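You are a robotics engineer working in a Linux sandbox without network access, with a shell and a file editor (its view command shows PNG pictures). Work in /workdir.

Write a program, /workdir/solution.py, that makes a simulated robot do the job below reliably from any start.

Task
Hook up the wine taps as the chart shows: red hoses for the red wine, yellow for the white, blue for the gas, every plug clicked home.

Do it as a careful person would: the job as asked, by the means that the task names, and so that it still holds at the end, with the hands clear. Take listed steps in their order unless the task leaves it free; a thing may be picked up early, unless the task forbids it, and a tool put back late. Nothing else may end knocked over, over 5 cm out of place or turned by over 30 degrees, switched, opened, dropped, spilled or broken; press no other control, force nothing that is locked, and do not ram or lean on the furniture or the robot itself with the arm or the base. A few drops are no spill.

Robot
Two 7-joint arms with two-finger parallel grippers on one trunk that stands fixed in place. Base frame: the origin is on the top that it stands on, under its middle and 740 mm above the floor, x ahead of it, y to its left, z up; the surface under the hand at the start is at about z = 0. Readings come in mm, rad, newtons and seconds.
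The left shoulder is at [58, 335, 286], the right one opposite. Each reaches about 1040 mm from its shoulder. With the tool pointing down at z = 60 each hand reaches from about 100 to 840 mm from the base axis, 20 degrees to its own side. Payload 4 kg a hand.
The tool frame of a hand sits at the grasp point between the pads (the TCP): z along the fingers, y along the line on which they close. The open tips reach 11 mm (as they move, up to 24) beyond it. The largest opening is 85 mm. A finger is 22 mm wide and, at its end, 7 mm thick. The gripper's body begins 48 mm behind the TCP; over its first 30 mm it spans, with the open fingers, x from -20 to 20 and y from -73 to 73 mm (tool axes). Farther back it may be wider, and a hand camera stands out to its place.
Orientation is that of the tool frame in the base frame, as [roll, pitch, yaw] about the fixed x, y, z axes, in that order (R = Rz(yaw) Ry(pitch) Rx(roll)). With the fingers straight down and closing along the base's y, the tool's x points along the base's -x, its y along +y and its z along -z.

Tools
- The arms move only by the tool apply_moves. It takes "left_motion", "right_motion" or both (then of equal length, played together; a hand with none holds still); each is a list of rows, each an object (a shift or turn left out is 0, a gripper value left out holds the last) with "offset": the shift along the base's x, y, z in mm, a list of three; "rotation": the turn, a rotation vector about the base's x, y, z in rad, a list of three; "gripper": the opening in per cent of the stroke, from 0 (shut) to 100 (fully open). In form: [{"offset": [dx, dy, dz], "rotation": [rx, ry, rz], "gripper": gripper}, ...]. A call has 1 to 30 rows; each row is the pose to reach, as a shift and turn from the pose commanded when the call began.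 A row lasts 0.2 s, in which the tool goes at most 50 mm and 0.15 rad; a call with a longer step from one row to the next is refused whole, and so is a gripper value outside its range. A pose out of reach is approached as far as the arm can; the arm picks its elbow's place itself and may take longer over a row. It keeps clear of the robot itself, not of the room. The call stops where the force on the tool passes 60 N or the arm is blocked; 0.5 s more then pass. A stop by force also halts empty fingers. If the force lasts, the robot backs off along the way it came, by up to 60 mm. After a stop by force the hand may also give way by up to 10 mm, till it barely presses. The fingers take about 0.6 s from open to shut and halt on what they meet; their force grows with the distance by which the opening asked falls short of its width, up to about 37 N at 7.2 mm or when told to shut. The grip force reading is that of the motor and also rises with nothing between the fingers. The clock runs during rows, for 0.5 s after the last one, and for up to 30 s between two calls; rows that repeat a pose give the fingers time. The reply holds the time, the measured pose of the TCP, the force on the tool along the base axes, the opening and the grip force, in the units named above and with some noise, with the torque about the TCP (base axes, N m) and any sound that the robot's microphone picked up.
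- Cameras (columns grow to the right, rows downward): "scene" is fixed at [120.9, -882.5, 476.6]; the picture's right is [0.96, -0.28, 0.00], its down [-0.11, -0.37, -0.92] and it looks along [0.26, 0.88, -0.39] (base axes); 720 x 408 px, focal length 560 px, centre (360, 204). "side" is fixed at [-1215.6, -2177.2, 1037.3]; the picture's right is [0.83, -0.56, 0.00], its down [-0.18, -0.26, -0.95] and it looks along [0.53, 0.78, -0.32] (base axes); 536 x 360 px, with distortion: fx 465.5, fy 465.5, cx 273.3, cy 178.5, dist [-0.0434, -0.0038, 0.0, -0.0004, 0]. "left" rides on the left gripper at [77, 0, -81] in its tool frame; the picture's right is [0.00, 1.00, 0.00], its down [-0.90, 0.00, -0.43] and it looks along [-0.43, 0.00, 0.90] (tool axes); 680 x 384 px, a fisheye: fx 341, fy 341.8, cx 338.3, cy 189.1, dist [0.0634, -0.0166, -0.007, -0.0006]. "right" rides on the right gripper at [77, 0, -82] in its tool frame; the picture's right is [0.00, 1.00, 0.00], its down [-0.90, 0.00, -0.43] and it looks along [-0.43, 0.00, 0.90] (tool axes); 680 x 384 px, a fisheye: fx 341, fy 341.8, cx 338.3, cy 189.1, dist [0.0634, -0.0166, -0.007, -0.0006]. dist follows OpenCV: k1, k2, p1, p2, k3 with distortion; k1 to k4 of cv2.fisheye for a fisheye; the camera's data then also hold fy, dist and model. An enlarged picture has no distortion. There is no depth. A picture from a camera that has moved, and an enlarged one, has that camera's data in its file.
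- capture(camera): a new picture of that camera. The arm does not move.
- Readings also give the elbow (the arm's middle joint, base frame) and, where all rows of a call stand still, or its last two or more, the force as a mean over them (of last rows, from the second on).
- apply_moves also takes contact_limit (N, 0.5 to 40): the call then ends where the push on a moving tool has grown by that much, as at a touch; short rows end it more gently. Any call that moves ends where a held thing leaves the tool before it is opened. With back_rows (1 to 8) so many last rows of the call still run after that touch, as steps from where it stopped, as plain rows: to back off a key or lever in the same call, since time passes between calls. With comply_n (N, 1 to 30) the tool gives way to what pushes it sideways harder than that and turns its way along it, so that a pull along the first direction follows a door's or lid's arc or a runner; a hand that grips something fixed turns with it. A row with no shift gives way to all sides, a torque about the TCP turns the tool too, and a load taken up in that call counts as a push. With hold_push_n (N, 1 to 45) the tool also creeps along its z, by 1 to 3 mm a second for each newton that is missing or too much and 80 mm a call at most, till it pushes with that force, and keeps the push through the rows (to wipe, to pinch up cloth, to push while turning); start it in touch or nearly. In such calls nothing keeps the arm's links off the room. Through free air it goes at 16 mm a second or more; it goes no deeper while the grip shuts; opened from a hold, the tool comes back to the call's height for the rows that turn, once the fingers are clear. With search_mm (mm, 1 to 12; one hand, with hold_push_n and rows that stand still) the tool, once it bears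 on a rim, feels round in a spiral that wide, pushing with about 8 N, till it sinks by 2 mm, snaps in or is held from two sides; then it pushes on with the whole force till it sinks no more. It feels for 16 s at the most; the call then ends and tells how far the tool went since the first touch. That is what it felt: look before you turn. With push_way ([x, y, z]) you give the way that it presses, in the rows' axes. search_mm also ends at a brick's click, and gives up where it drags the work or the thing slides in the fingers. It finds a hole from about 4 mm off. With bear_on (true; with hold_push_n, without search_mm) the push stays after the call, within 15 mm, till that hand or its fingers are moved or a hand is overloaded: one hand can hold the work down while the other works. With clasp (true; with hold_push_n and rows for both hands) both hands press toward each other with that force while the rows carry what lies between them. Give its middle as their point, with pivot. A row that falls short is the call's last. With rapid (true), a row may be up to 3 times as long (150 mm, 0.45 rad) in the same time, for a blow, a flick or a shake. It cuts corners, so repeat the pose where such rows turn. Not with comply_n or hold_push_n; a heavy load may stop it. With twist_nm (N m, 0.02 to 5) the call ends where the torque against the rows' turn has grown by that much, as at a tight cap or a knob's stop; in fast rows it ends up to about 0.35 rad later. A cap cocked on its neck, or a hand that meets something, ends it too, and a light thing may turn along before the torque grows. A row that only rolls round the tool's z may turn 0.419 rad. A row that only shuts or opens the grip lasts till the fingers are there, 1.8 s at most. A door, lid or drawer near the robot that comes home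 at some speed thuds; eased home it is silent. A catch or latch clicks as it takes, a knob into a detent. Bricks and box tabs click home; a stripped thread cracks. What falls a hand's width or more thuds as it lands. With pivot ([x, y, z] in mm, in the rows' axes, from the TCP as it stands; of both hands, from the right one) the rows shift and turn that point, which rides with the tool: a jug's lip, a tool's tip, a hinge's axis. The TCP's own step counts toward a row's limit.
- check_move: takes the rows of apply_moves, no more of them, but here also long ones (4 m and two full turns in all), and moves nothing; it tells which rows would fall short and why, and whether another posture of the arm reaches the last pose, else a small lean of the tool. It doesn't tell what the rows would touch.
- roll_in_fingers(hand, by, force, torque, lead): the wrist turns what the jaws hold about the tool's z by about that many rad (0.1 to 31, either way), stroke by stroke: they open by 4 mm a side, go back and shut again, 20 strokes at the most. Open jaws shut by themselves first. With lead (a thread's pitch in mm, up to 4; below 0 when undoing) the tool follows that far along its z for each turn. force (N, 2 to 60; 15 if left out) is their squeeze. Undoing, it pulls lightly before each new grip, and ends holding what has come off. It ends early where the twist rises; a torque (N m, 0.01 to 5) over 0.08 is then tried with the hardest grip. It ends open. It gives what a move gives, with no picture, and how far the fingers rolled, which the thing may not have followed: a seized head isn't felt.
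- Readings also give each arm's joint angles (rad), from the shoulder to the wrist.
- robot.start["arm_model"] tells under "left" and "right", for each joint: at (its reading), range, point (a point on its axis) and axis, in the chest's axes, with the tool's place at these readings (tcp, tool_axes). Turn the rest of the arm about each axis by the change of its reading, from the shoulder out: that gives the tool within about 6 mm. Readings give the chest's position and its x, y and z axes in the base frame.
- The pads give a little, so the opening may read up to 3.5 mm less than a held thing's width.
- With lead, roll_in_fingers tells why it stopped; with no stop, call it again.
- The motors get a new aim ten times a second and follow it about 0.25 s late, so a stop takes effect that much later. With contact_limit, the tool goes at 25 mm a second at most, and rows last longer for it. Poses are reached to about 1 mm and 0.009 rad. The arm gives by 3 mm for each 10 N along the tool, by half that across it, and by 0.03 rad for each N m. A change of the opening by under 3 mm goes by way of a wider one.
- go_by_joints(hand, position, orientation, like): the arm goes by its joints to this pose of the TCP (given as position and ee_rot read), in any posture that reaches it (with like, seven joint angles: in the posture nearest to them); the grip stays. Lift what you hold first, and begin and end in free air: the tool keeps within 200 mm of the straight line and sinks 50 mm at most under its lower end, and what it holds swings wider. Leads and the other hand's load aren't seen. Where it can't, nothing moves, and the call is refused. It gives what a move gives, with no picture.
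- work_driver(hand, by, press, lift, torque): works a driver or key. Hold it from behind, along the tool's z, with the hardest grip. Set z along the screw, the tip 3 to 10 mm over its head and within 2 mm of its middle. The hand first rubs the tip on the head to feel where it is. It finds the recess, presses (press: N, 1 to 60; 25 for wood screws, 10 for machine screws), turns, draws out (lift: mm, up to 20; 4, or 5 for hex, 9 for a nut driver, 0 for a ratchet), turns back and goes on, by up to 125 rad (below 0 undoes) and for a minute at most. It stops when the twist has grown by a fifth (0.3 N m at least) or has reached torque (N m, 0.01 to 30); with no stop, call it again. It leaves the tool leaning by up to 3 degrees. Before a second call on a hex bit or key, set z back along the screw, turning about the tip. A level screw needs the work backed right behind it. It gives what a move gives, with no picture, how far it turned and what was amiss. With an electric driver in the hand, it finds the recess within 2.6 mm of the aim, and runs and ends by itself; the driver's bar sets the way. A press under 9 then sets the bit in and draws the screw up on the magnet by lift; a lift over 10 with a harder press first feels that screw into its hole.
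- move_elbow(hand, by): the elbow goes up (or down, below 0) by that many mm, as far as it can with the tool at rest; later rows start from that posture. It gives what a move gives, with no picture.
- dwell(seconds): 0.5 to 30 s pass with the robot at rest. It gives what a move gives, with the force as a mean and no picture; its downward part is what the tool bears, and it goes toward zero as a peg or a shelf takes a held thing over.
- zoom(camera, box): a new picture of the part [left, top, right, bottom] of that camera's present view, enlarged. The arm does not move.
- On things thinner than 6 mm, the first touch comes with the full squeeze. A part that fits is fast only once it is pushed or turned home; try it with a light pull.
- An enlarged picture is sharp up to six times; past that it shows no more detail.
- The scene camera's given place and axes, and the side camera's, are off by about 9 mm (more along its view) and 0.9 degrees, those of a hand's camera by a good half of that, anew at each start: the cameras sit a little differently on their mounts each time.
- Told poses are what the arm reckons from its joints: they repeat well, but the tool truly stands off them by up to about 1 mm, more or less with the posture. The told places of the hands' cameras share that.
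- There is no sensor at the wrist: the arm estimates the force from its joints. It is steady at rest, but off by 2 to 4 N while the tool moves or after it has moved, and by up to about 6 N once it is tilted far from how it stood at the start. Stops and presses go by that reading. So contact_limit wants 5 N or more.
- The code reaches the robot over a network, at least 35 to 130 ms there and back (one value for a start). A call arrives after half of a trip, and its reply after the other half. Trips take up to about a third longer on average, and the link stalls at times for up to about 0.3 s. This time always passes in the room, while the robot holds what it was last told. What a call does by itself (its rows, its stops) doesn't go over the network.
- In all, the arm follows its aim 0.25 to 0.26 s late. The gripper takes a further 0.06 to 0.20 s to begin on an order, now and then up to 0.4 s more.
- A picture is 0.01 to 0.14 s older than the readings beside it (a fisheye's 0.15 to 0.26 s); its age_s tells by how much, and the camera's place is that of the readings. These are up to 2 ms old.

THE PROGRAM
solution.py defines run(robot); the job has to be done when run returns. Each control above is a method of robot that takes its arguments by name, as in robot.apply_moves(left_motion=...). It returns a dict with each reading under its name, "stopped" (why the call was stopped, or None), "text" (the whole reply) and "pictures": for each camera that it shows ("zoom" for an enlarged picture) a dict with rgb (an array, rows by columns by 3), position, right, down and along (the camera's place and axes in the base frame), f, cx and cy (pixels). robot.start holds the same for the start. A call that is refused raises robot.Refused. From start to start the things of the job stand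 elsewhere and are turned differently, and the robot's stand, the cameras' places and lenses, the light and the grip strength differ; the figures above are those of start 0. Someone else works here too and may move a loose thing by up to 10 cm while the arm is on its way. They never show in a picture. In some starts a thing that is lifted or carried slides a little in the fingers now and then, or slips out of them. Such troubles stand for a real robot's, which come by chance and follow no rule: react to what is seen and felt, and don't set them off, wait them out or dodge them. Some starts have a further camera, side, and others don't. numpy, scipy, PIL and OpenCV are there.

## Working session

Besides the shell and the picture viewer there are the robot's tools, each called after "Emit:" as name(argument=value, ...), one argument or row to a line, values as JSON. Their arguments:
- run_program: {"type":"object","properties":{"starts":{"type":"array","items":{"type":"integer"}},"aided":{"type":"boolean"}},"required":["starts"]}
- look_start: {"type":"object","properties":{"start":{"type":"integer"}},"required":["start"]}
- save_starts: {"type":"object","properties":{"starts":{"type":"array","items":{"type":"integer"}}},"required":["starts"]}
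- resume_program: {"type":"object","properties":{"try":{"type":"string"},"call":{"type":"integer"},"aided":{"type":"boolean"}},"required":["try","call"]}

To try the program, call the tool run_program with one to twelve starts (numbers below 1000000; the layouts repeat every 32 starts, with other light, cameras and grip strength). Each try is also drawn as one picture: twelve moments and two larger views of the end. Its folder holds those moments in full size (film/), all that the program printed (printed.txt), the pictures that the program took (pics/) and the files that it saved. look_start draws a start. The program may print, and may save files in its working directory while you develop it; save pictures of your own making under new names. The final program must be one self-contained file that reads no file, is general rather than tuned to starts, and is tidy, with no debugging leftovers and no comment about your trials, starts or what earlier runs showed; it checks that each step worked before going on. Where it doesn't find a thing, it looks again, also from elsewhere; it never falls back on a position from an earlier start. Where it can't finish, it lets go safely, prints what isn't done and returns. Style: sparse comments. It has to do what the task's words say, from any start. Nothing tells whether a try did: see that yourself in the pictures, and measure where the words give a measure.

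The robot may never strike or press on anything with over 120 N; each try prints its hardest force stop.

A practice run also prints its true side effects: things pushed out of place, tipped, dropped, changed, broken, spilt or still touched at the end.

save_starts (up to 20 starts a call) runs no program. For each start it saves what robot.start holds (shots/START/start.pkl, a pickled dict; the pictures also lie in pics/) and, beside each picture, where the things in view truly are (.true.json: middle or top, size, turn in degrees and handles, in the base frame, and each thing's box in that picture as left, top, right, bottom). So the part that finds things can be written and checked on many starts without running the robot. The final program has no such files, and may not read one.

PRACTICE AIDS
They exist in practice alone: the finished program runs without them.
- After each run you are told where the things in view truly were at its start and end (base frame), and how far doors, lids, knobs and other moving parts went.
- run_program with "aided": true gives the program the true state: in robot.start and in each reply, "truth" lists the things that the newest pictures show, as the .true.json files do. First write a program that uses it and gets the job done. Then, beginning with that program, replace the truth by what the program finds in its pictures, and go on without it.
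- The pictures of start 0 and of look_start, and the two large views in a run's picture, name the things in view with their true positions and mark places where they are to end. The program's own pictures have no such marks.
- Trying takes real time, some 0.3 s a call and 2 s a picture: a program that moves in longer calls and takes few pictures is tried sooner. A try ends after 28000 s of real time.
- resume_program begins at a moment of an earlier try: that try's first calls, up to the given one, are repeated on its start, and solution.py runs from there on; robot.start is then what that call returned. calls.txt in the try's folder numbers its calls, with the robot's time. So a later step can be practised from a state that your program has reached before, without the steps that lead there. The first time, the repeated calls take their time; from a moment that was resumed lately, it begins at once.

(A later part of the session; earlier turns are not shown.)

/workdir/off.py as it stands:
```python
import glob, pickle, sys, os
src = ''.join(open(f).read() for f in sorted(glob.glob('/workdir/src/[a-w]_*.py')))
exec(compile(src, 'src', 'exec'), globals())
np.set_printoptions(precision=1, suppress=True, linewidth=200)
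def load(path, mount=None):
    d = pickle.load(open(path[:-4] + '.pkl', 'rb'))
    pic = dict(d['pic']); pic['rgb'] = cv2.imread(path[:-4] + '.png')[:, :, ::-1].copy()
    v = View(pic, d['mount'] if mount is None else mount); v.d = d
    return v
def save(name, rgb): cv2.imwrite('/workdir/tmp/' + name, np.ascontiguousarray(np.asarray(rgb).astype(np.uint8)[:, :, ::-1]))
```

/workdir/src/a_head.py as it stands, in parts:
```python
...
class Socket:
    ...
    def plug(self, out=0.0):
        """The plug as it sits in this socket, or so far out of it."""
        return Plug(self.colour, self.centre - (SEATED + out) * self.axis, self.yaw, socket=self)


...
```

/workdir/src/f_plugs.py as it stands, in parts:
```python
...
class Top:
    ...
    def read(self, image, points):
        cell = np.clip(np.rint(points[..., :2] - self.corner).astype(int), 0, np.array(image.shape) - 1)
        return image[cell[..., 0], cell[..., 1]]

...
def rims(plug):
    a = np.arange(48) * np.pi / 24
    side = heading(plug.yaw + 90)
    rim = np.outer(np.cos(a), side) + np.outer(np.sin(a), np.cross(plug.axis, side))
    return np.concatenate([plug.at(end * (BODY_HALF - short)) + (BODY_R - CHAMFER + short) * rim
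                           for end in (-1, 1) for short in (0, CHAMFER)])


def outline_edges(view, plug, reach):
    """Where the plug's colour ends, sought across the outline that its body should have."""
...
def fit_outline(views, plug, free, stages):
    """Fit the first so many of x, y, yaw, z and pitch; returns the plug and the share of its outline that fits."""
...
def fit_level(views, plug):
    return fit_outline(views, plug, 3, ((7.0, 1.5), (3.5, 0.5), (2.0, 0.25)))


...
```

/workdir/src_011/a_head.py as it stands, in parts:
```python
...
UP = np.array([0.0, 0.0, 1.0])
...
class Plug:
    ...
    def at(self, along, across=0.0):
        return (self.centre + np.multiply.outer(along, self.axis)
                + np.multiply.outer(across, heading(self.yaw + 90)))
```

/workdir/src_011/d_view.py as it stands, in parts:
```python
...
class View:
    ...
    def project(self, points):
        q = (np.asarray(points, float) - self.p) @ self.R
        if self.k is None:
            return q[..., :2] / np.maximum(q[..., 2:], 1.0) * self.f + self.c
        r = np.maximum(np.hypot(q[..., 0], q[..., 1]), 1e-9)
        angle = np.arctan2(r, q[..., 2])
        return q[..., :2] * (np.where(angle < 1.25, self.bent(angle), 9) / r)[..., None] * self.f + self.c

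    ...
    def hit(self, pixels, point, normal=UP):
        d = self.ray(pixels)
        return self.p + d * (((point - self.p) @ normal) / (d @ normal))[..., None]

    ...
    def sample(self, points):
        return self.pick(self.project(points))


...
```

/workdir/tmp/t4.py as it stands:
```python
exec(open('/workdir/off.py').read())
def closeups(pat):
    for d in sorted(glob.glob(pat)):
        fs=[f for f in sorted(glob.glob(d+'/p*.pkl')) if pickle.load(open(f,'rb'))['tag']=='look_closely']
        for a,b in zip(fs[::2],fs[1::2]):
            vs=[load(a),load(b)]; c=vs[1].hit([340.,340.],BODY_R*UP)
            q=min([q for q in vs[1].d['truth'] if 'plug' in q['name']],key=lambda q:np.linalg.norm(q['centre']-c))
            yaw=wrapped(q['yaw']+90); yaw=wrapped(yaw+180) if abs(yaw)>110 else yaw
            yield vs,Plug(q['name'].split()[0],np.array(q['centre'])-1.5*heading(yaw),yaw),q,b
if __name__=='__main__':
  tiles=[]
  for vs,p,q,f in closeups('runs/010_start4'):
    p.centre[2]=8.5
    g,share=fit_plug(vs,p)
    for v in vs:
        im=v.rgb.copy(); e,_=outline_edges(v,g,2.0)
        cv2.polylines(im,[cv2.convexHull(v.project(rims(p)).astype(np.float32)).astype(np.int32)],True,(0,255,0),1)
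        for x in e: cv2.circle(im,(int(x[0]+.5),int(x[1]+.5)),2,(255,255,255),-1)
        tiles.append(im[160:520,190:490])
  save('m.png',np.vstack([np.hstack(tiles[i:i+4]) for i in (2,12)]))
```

View /workdir/tmp/m.png

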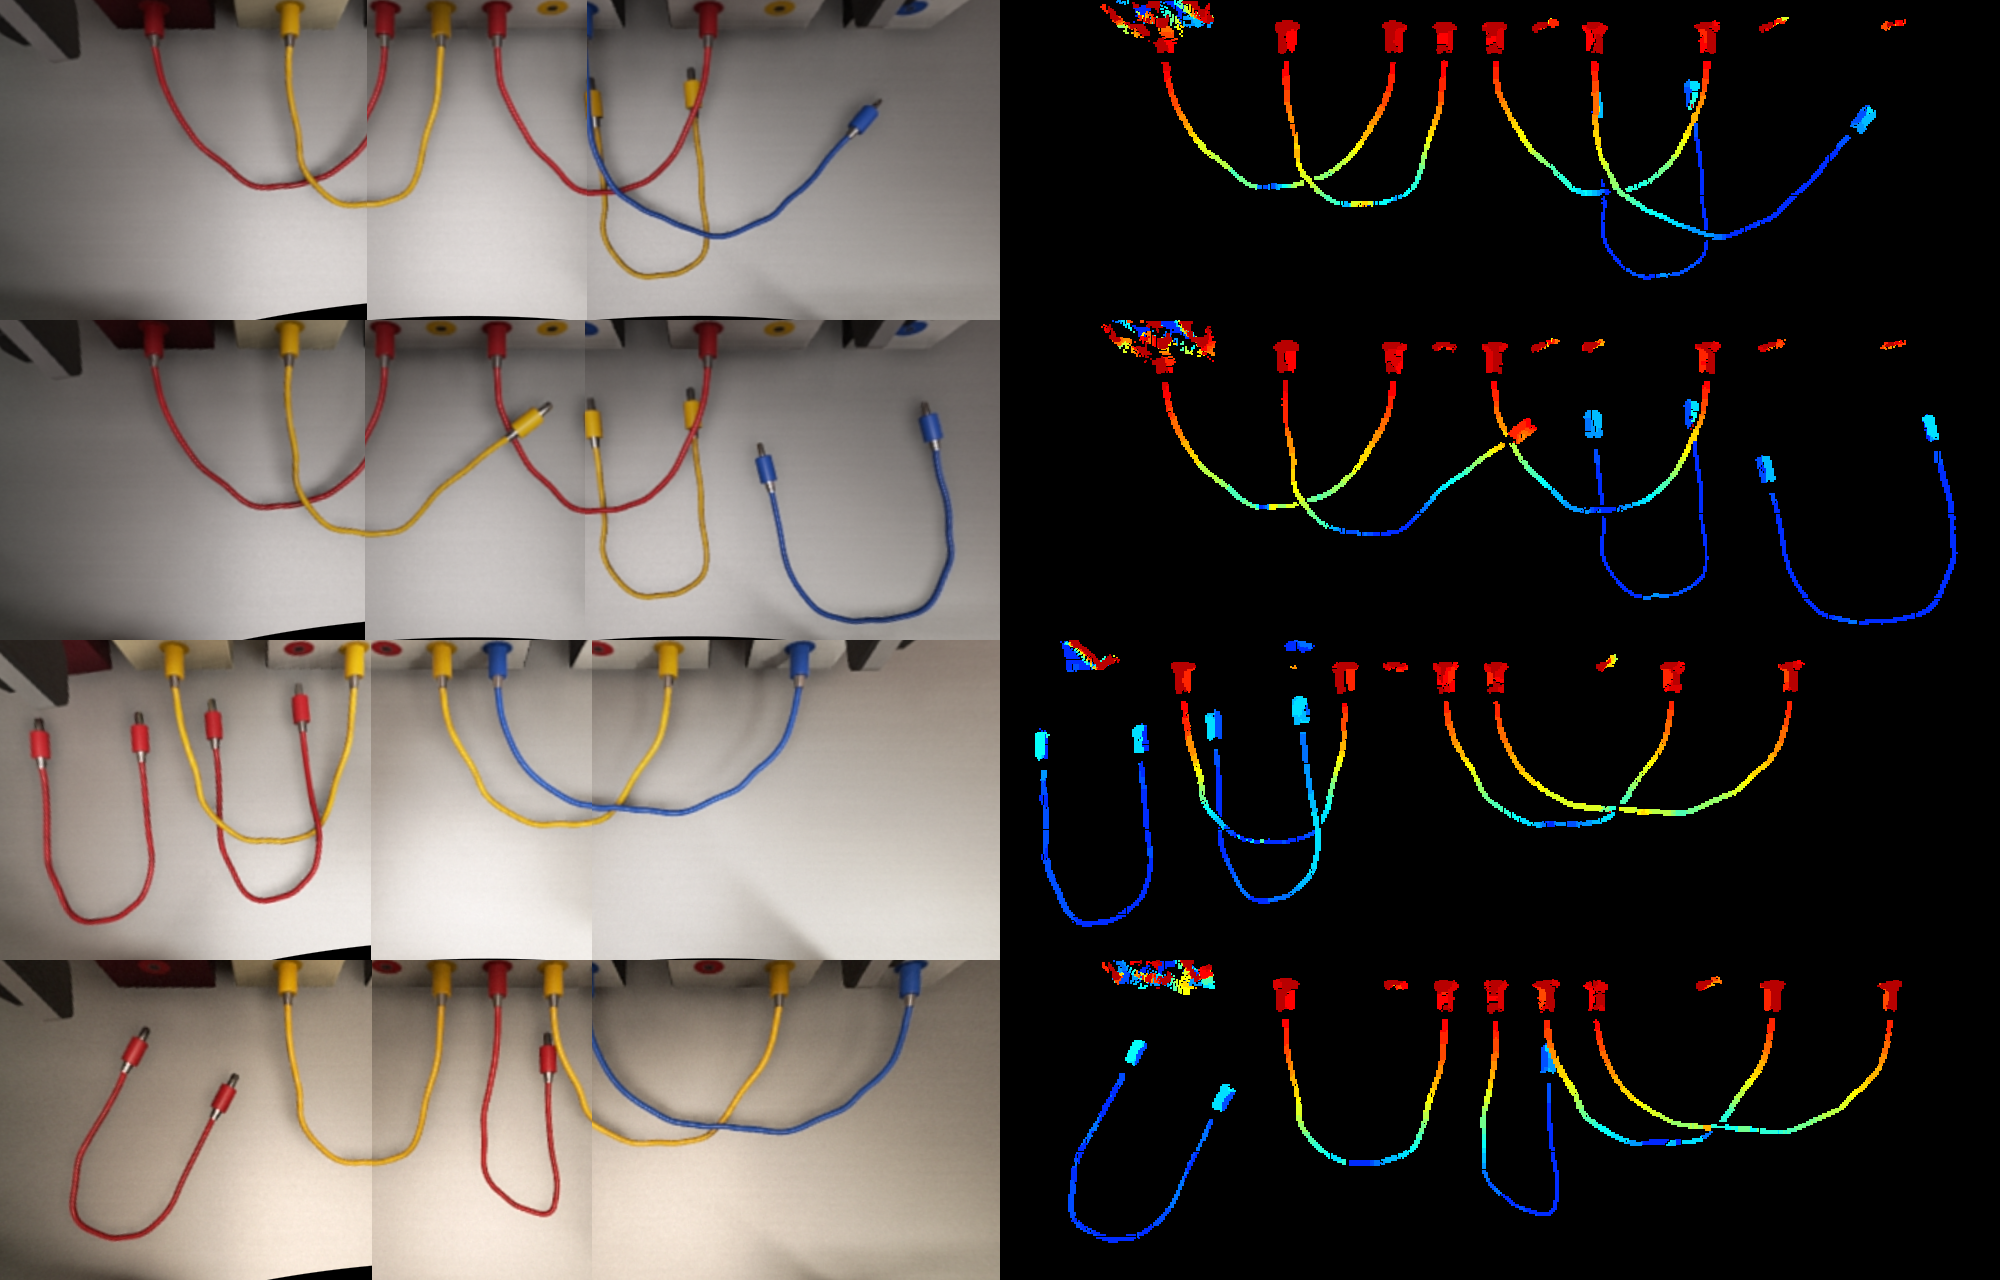

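```bash
cd /workdir && cat > tmp/t14.py <<'EOF'
exec(open('/workdir/tmp/t4.py').read().split('if __name__')[0])
D=list(closeups('runs/011_start*'))
print(len(D)); E=[]
for vs,p,q,f in D:
    z=p.centre[2]; p.centre[2]=8.4 if z<11 else z
    g,share=fit_outline(vs, fit_level(vs, p)[0], 5, ((3.5, 0.5), (2.0, 0.25)))
    E.append((q['tilt']-90,z,g.pitch,g.centre[2],share,p.yaw))
E=np.array(E); lev=E[:,0]==0
print('level: pitch',np.percentile(E[lev,2],[0,10,50,90,100]),'z',np.percentile(E[lev,3],[0,10,50,90,100]))
print(E[~lev]); print(E[lev&(abs(E[:,2])>1.5)])
EOF
timeout 500 python3 tmp/t14.py
```

```text
75
level: pitch [-3.5 -1.7 -0.   1.3  2.9] z [ 6.2  6.9  8.1  8.8 32. ]
[[ -2.    9.   -1.1   8.5   1.  -33. ]
 [ -2.   16.   -0.7  14.7   1.  -52. ]
 [ -5.    9.   -3.5   9.5   1.  -31. ]
 [ -5.    9.   -0.9   6.3   1.  -79. ]
 [ -8.   11.   -8.6  11.1   1.   68. ]
 [ -5.    9.   -2.7   8.    1.   14. ]
 [ -3.    9.   -1.5   9.1   1.    6. ]
 [ -8.   10.   -7.3   7.7   1.   16. ]
 [ -6.   10.   -5.4   8.5   0.9 -52. ]]
[[  0.    9.   -1.8   9.    1.    2. ]
 [  0.    9.    2.9   7.3   1.   11. ]
 [  0.    9.   -1.7   8.4   1.    2. ]
 [  0.    9.   -2.7   8.6   1.    0. ]
 [  0.    9.    2.3   7.4   1.   49. ]
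 [  0.    9.    2.2   7.    1.   -4. ]
 [  0.    9.   -2.7   8.5   1.  -33. ]
 [  0.    9.   -2.2   8.8   0.9 -19. ]
 [  0.    9.    1.8   6.7   1.  -16. ]
 [  0.    9.    1.5   6.9   1.   -9. ]
 [  0.    9.    1.5   6.2   1.  -26. ]
 [  0.    9.   -3.5   9.1   1.  -10. ]
 [  0.    9.   -1.7   9.1   1.    2. ]
 [  0.    9.   -1.5   8.7   1.  -10. ]
 [  0.    9.   -3.3   8.2   1.  -24. ]]
```

```bash
cd /workdir && cat > tmp/t15.py <<'EOF'
exec(open('/workdir/tmp/t4.py').read().split('if __name__')[0])
D=list(closeups('runs/01[01]_start*'))
def fit4(views, plug, stages):
    ways = np.column_stack([f(np.arange(120) * np.pi / 60) for f in (np.cos, np.sin)])
    def placed(v):
        return replace(plug, centre=plug.centre + [v[0], v[1], -13*np.radians(v[3])], yaw=plug.yaw + v[2], pitch=v[3])
    def misfit(v):
        gaps = [(edges @ ways.T - (view.project(rims(placed(v))) @ ways.T).max(0)).max(1) / scale
                for view, (edges, scale) in zip(views, sights)]
        return np.concatenate([*gaps, 0.03 * v])
    v = np.zeros(4)
    for reach, slack in stages:
        sights = [outline_edges(view, placed(v), reach) for view in views]
        fit = least_squares(misfit, v + 0.01, loss='cauchy', f_scale=slack, max_nfev=25); v = fit.x
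    return placed(v), (np.abs(fit.fun[:-4]) < 0.5).sum() / (80 * len(views))
E=[]
for vs,p,q,f in D:
    z=p.centre[2]
    if z>12: continue
    p.centre[2]=8.4
    g,share=fit4(vs, fit_level(vs, p)[0], ((3.5, 0.5), (2.0, 0.25)))
    E.append((q['tilt']-90,z,g.pitch,g.centre[2],share,p.yaw))
E=np.array(E); lev=E[:,0]==0
print(len(E),'level: pitch',np.percentile(E[lev,2],[0,10,50,90,100]))
print(E[~lev]); print(E[lev&(abs(E[:,2])>1.5)])
EOF
timeout 500 python3 tmp/t15.py
```

```text
109 level: pitch [-3.5 -1.5  0.   2.9  7.1]
[[ -4.    9.   -0.6   8.5   1.    6. ]
 [ -9.   10.   -1.3   8.7   0.6  29. ]
 [ -3.    9.   -1.    8.6   1.   50. ]
 [ -7.   10.   -7.3  10.1   1.  -30. ]
 [ -9.   10.   -9.7  10.6   1.  -42. ]
 [ -2.    9.   -0.8   8.6   1.  -33. ]
 [ -5.    9.   -3.8   9.3   1.  -31. ]
 [ -5.    9.    3.4   7.6   0.9 -79. ]
 [ -8.   11.   -8.4  10.3   1.   68. ]
 [ -5.    9.   -3.1   9.1   1.   14. ]
 [ -3.    9.   -2.    8.9   1.    6. ]
 [ -8.   10.    0.    8.4   0.9  16. ]
 [ -6.   10.   -6.    9.8   0.9 -52. ]]
[[  0.    9.    3.9   7.5   0.7  39. ]
 [  0.    9.    2.4   7.9   1.    5. ]
 [  0.    9.    3.2   7.7   1.   29. ]
 [  0.    9.   -1.5   8.7   0.9  39. ]
 [  0.    9.    2.5   7.8   1.   -6. ]
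 [  0.    9.    6.5   6.9   1.    9. ]
 [  0.    9.   -2.9   9.1   1.    9. ]
 [  0.    9.   -1.7   8.8   0.9 -28. ]
 [  0.    9.   -1.8   8.8   1.   -2. ]
 [  0.    9.    2.8   7.8   1.  -10. ]
 [  0.    9.    2.5   7.8   1.   14. ]
 [  0.    9.   -1.9   8.8   1.    2. ]
 [  0.    9.    2.7   7.8   1.   11. ]
 [  0.    9.   -2.1   8.9   1.    0. ]
 [  0.    9.    3.    7.7   1.   49. ]
 [  0.    9.    3.6   7.6   1.   -2. ]
 [  0.    9.   -2.1   8.9   0.9 -19. ]
 [  0.    9.    7.1   6.8   1.    4. ]
 [  0.    9.    1.5   8.1   1.  -16. ]
 [  0.    9.    3.9   7.5   1.   -9. ]
 [  0.    8.    1.9   8.    1.   -8. ]
 [  0.    9.    2.4   7.9   1.   12. ]
 [  0.    9.    3.1   7.7   1.  -28. ]
 [  0.    9.    2.3   7.9   1.  -70. ]
 [  0.    9.    3.1   7.7   1.   53. ]
 [  0.    9.   -3.5   9.2   1.  -10. ]
 [  0.    9.   -2.3   8.9   1.    2. ]
 [  0.    9.   -1.6   8.8   1.  -10. ]
 [  0.    9.    1.8   8.    1.   48. ]
 [  0.    9.    1.9   8.    1.  -31. ]
 [  0.    9.   -1.5   8.7   1.   -5. ]
 [  0.    9.    1.9   8.    1.  -16. ]
 [  0.    9.    3.    7.7   1.   66. ]]
```

```bash
cd /workdir && cat > tmp/t16.py <<'EOF'
exec(open('/workdir/off.py').read())
rows=[]
for run in ['011_start4','011_start10','011_start15','011_start14']:
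    fs=[f for f in sorted(glob.glob(f'runs/{run}/p*.pkl')) if pickle.load(open(f,'rb'))['tag']=='inspect'][:10]
    ims=[]; res=[]
    for f in fs:
        v=load(f); c=v.hit([v.rgb.shape[1]/2,v.rgb.shape[0]/2],45*UP)
        k=min(range(10),key=lambda k:np.linalg.norm(v.d['sockets'][k][1]-[13,0,0]-c)); col,cen,yaw,filled=v.d['sockets'][k]
        s=Socket(col,cen,yaw); p=s.plug()
        a=np.arange(-45,16,0.25); b=np.arange(-15,15,0.25)
        P=p.at(a[:,None]+0*b,b+0*a[:,None])+0*UP
        im=v.sample(P+2*UP); ims.append(cv2.resize(im,(180,360))[::-1,::-1])
    rows.append(np.hstack(ims))
save('m.png',np.vstack(rows))
EOF
timeout 100 python3 tmp/t16.py
```

```text
(no output)
```

View /workdir/tmp/m.png

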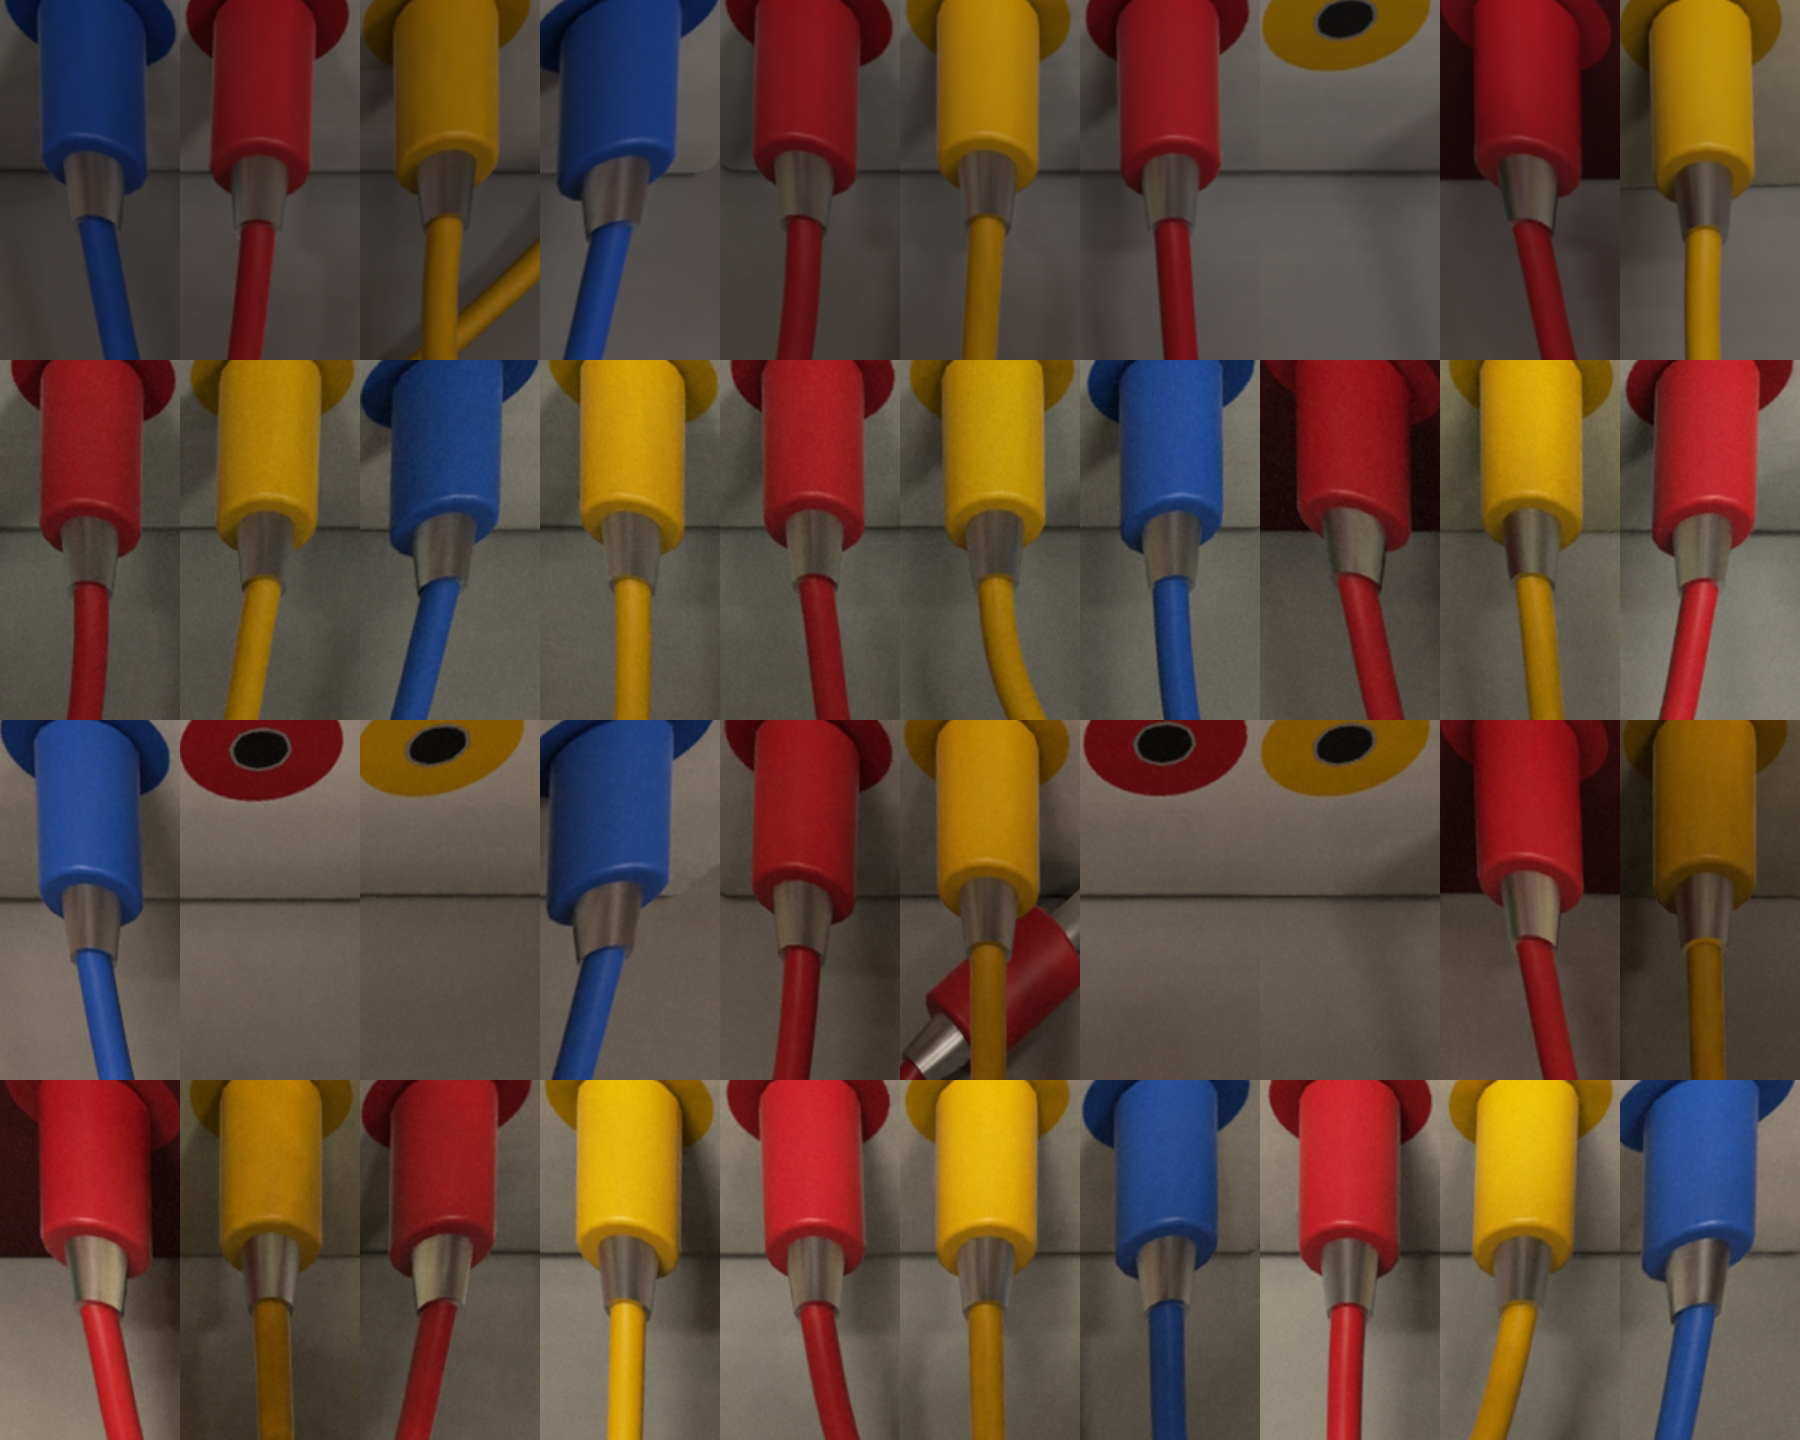

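```bash
cd /workdir && cat > tmp/t17.py <<'EOF'
import re,glob,sys
R=[]
for f in sorted(glob.glob(sys.argv[1]+'/log.txt')):
    for l in open(f):
        m=re.match(r'\s+\[\d+\] (red|yellow) (.*)',l)
        if not m or len(re.findall(r'\[[^\]]*\]',m.group(2)))!=4: continue
        c={(int(a),int(b)):float(v) for a,b,v in re.findall(r'(\d)-(\d):(\d+)',m.group(2))}
        t=sorted(c.get(p,45)+c.get(q,45) for p,q in (((0,1),(2,3)),((0,2),(1,3)),((0,3),(1,2))))
        R.append((t[1]-t[0],t[0],f[5:16],l.strip()[:170]))
print(len(R))
for r in sorted(R)[:14]: print(*r)
EOF
python3 tmp/t17.py 'runs/011_*'
```

```text
136
2.0 47.0 011_start4/ [297] yellow [401. 213.]-2 [338. -27.]-53 [337. -92.]8 [336.  -4.]-47 0-3:2,400* 0-1:4,400
4.0 50.0 011_start10 [42] yellow [335. -23.]0 [264. 178.]0 [334.  77.]5 [265.  80.]3 0-3:9,325 0-2:5,380*
8.0 8.0 011_start10 [220] red [401. 155.]0 [365.  41.]8 [370. 269.]14 [349. 140.]12 0-2:4,380* 0-1:9,440 1-3:4,375* 2-3:7,320
8.0 8.0 011_start10 [289] red [401. 155.]0 [365.  41.]8 [331. 305.]33 [349. 140.]12 0-2:4,380* 0-1:9,440 1-3:4,375* 2-3:7,320
9.0 7.0 011_start10 [195] red [401. 155.]0 [365.  41.]9 [346. 303.]30 [349. 140.]11 0-2:3,380* 0-1:9,440 1-3:4,375* 2-3:7,320
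9.0 15.0 011_start4/ [189] yellow [337. -93.]5 [355.  33.]56 [273.  88.]56 [ 349. -191.]6 0-2:8,295 0-3:8,375* 0-1:30,155 1-2:7,380* 1-3:16,465
10.0 13.0 011_start4/ [258] yellow [354.  32.]56 [336. -93.]5 [274.  89.]58 [ 347. -192.]6 0-1:31,150 0-2:5,370* 0-3:14,460 1-2:9,290 1-3:8,375*
10.0 14.0 011_start4/ [100] yellow [354.  46.]60 [278.  99.]58 [338. -92.]7 [ 346. -193.]1 0-1:5,380* 0-3:15,470 0-2:28,165 1-2:9,285 2-3:9,375*
10.0 14.0 011_start4/ [171] yellow [355.  32.]58 [337. -93.]7 [274.  90.]58 [ 346. -191.]7 0-2:6,370* 0-3:15,460 1-2:9,295 1-3:8,375* 2-3:15,345
11.0 13.0 011_start4/ [223] yellow [355.  32.]57 [337. -93.]5 [273.  89.]56 [ 347. -192.]7 0-2:5,375* 0-3:15,460 1-2:9,290 1-3:8,375*
13.0 14.0 011_start4/ [124] yellow [359.  36.]60 [276.  93.]58 [337. -93.]8 [ 347. -192.]4 0-2:31,150 0-1:6,375* 0-3:18,470 1-2:9,285 2-3:8,375*
14.0 7.0 011_start10 [266] red [401. 155.]0 [365.  41.]8 [311. 335.]46 [349. 140.]11 0-2:3,380* 0-1:12,440 1-3:4,375* 2-3:9,320
14.0 7.0 011_start15 [332] yellow [405. 170.]0 [342.  35.]-18 [395. -76.]-44 [ 230. -167.]-78 0-1:4,395* 0-2:14,500 1-3:7,290 2-3:3,370*
14.0 8.0 011_start10 [172] red [401. 155.]0 [365.  41.]9 [326. 331.]40 [348. 140.]11 0-2:4,385* 0-1:12,440 1-3:4,375* 2-3:10,325
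```

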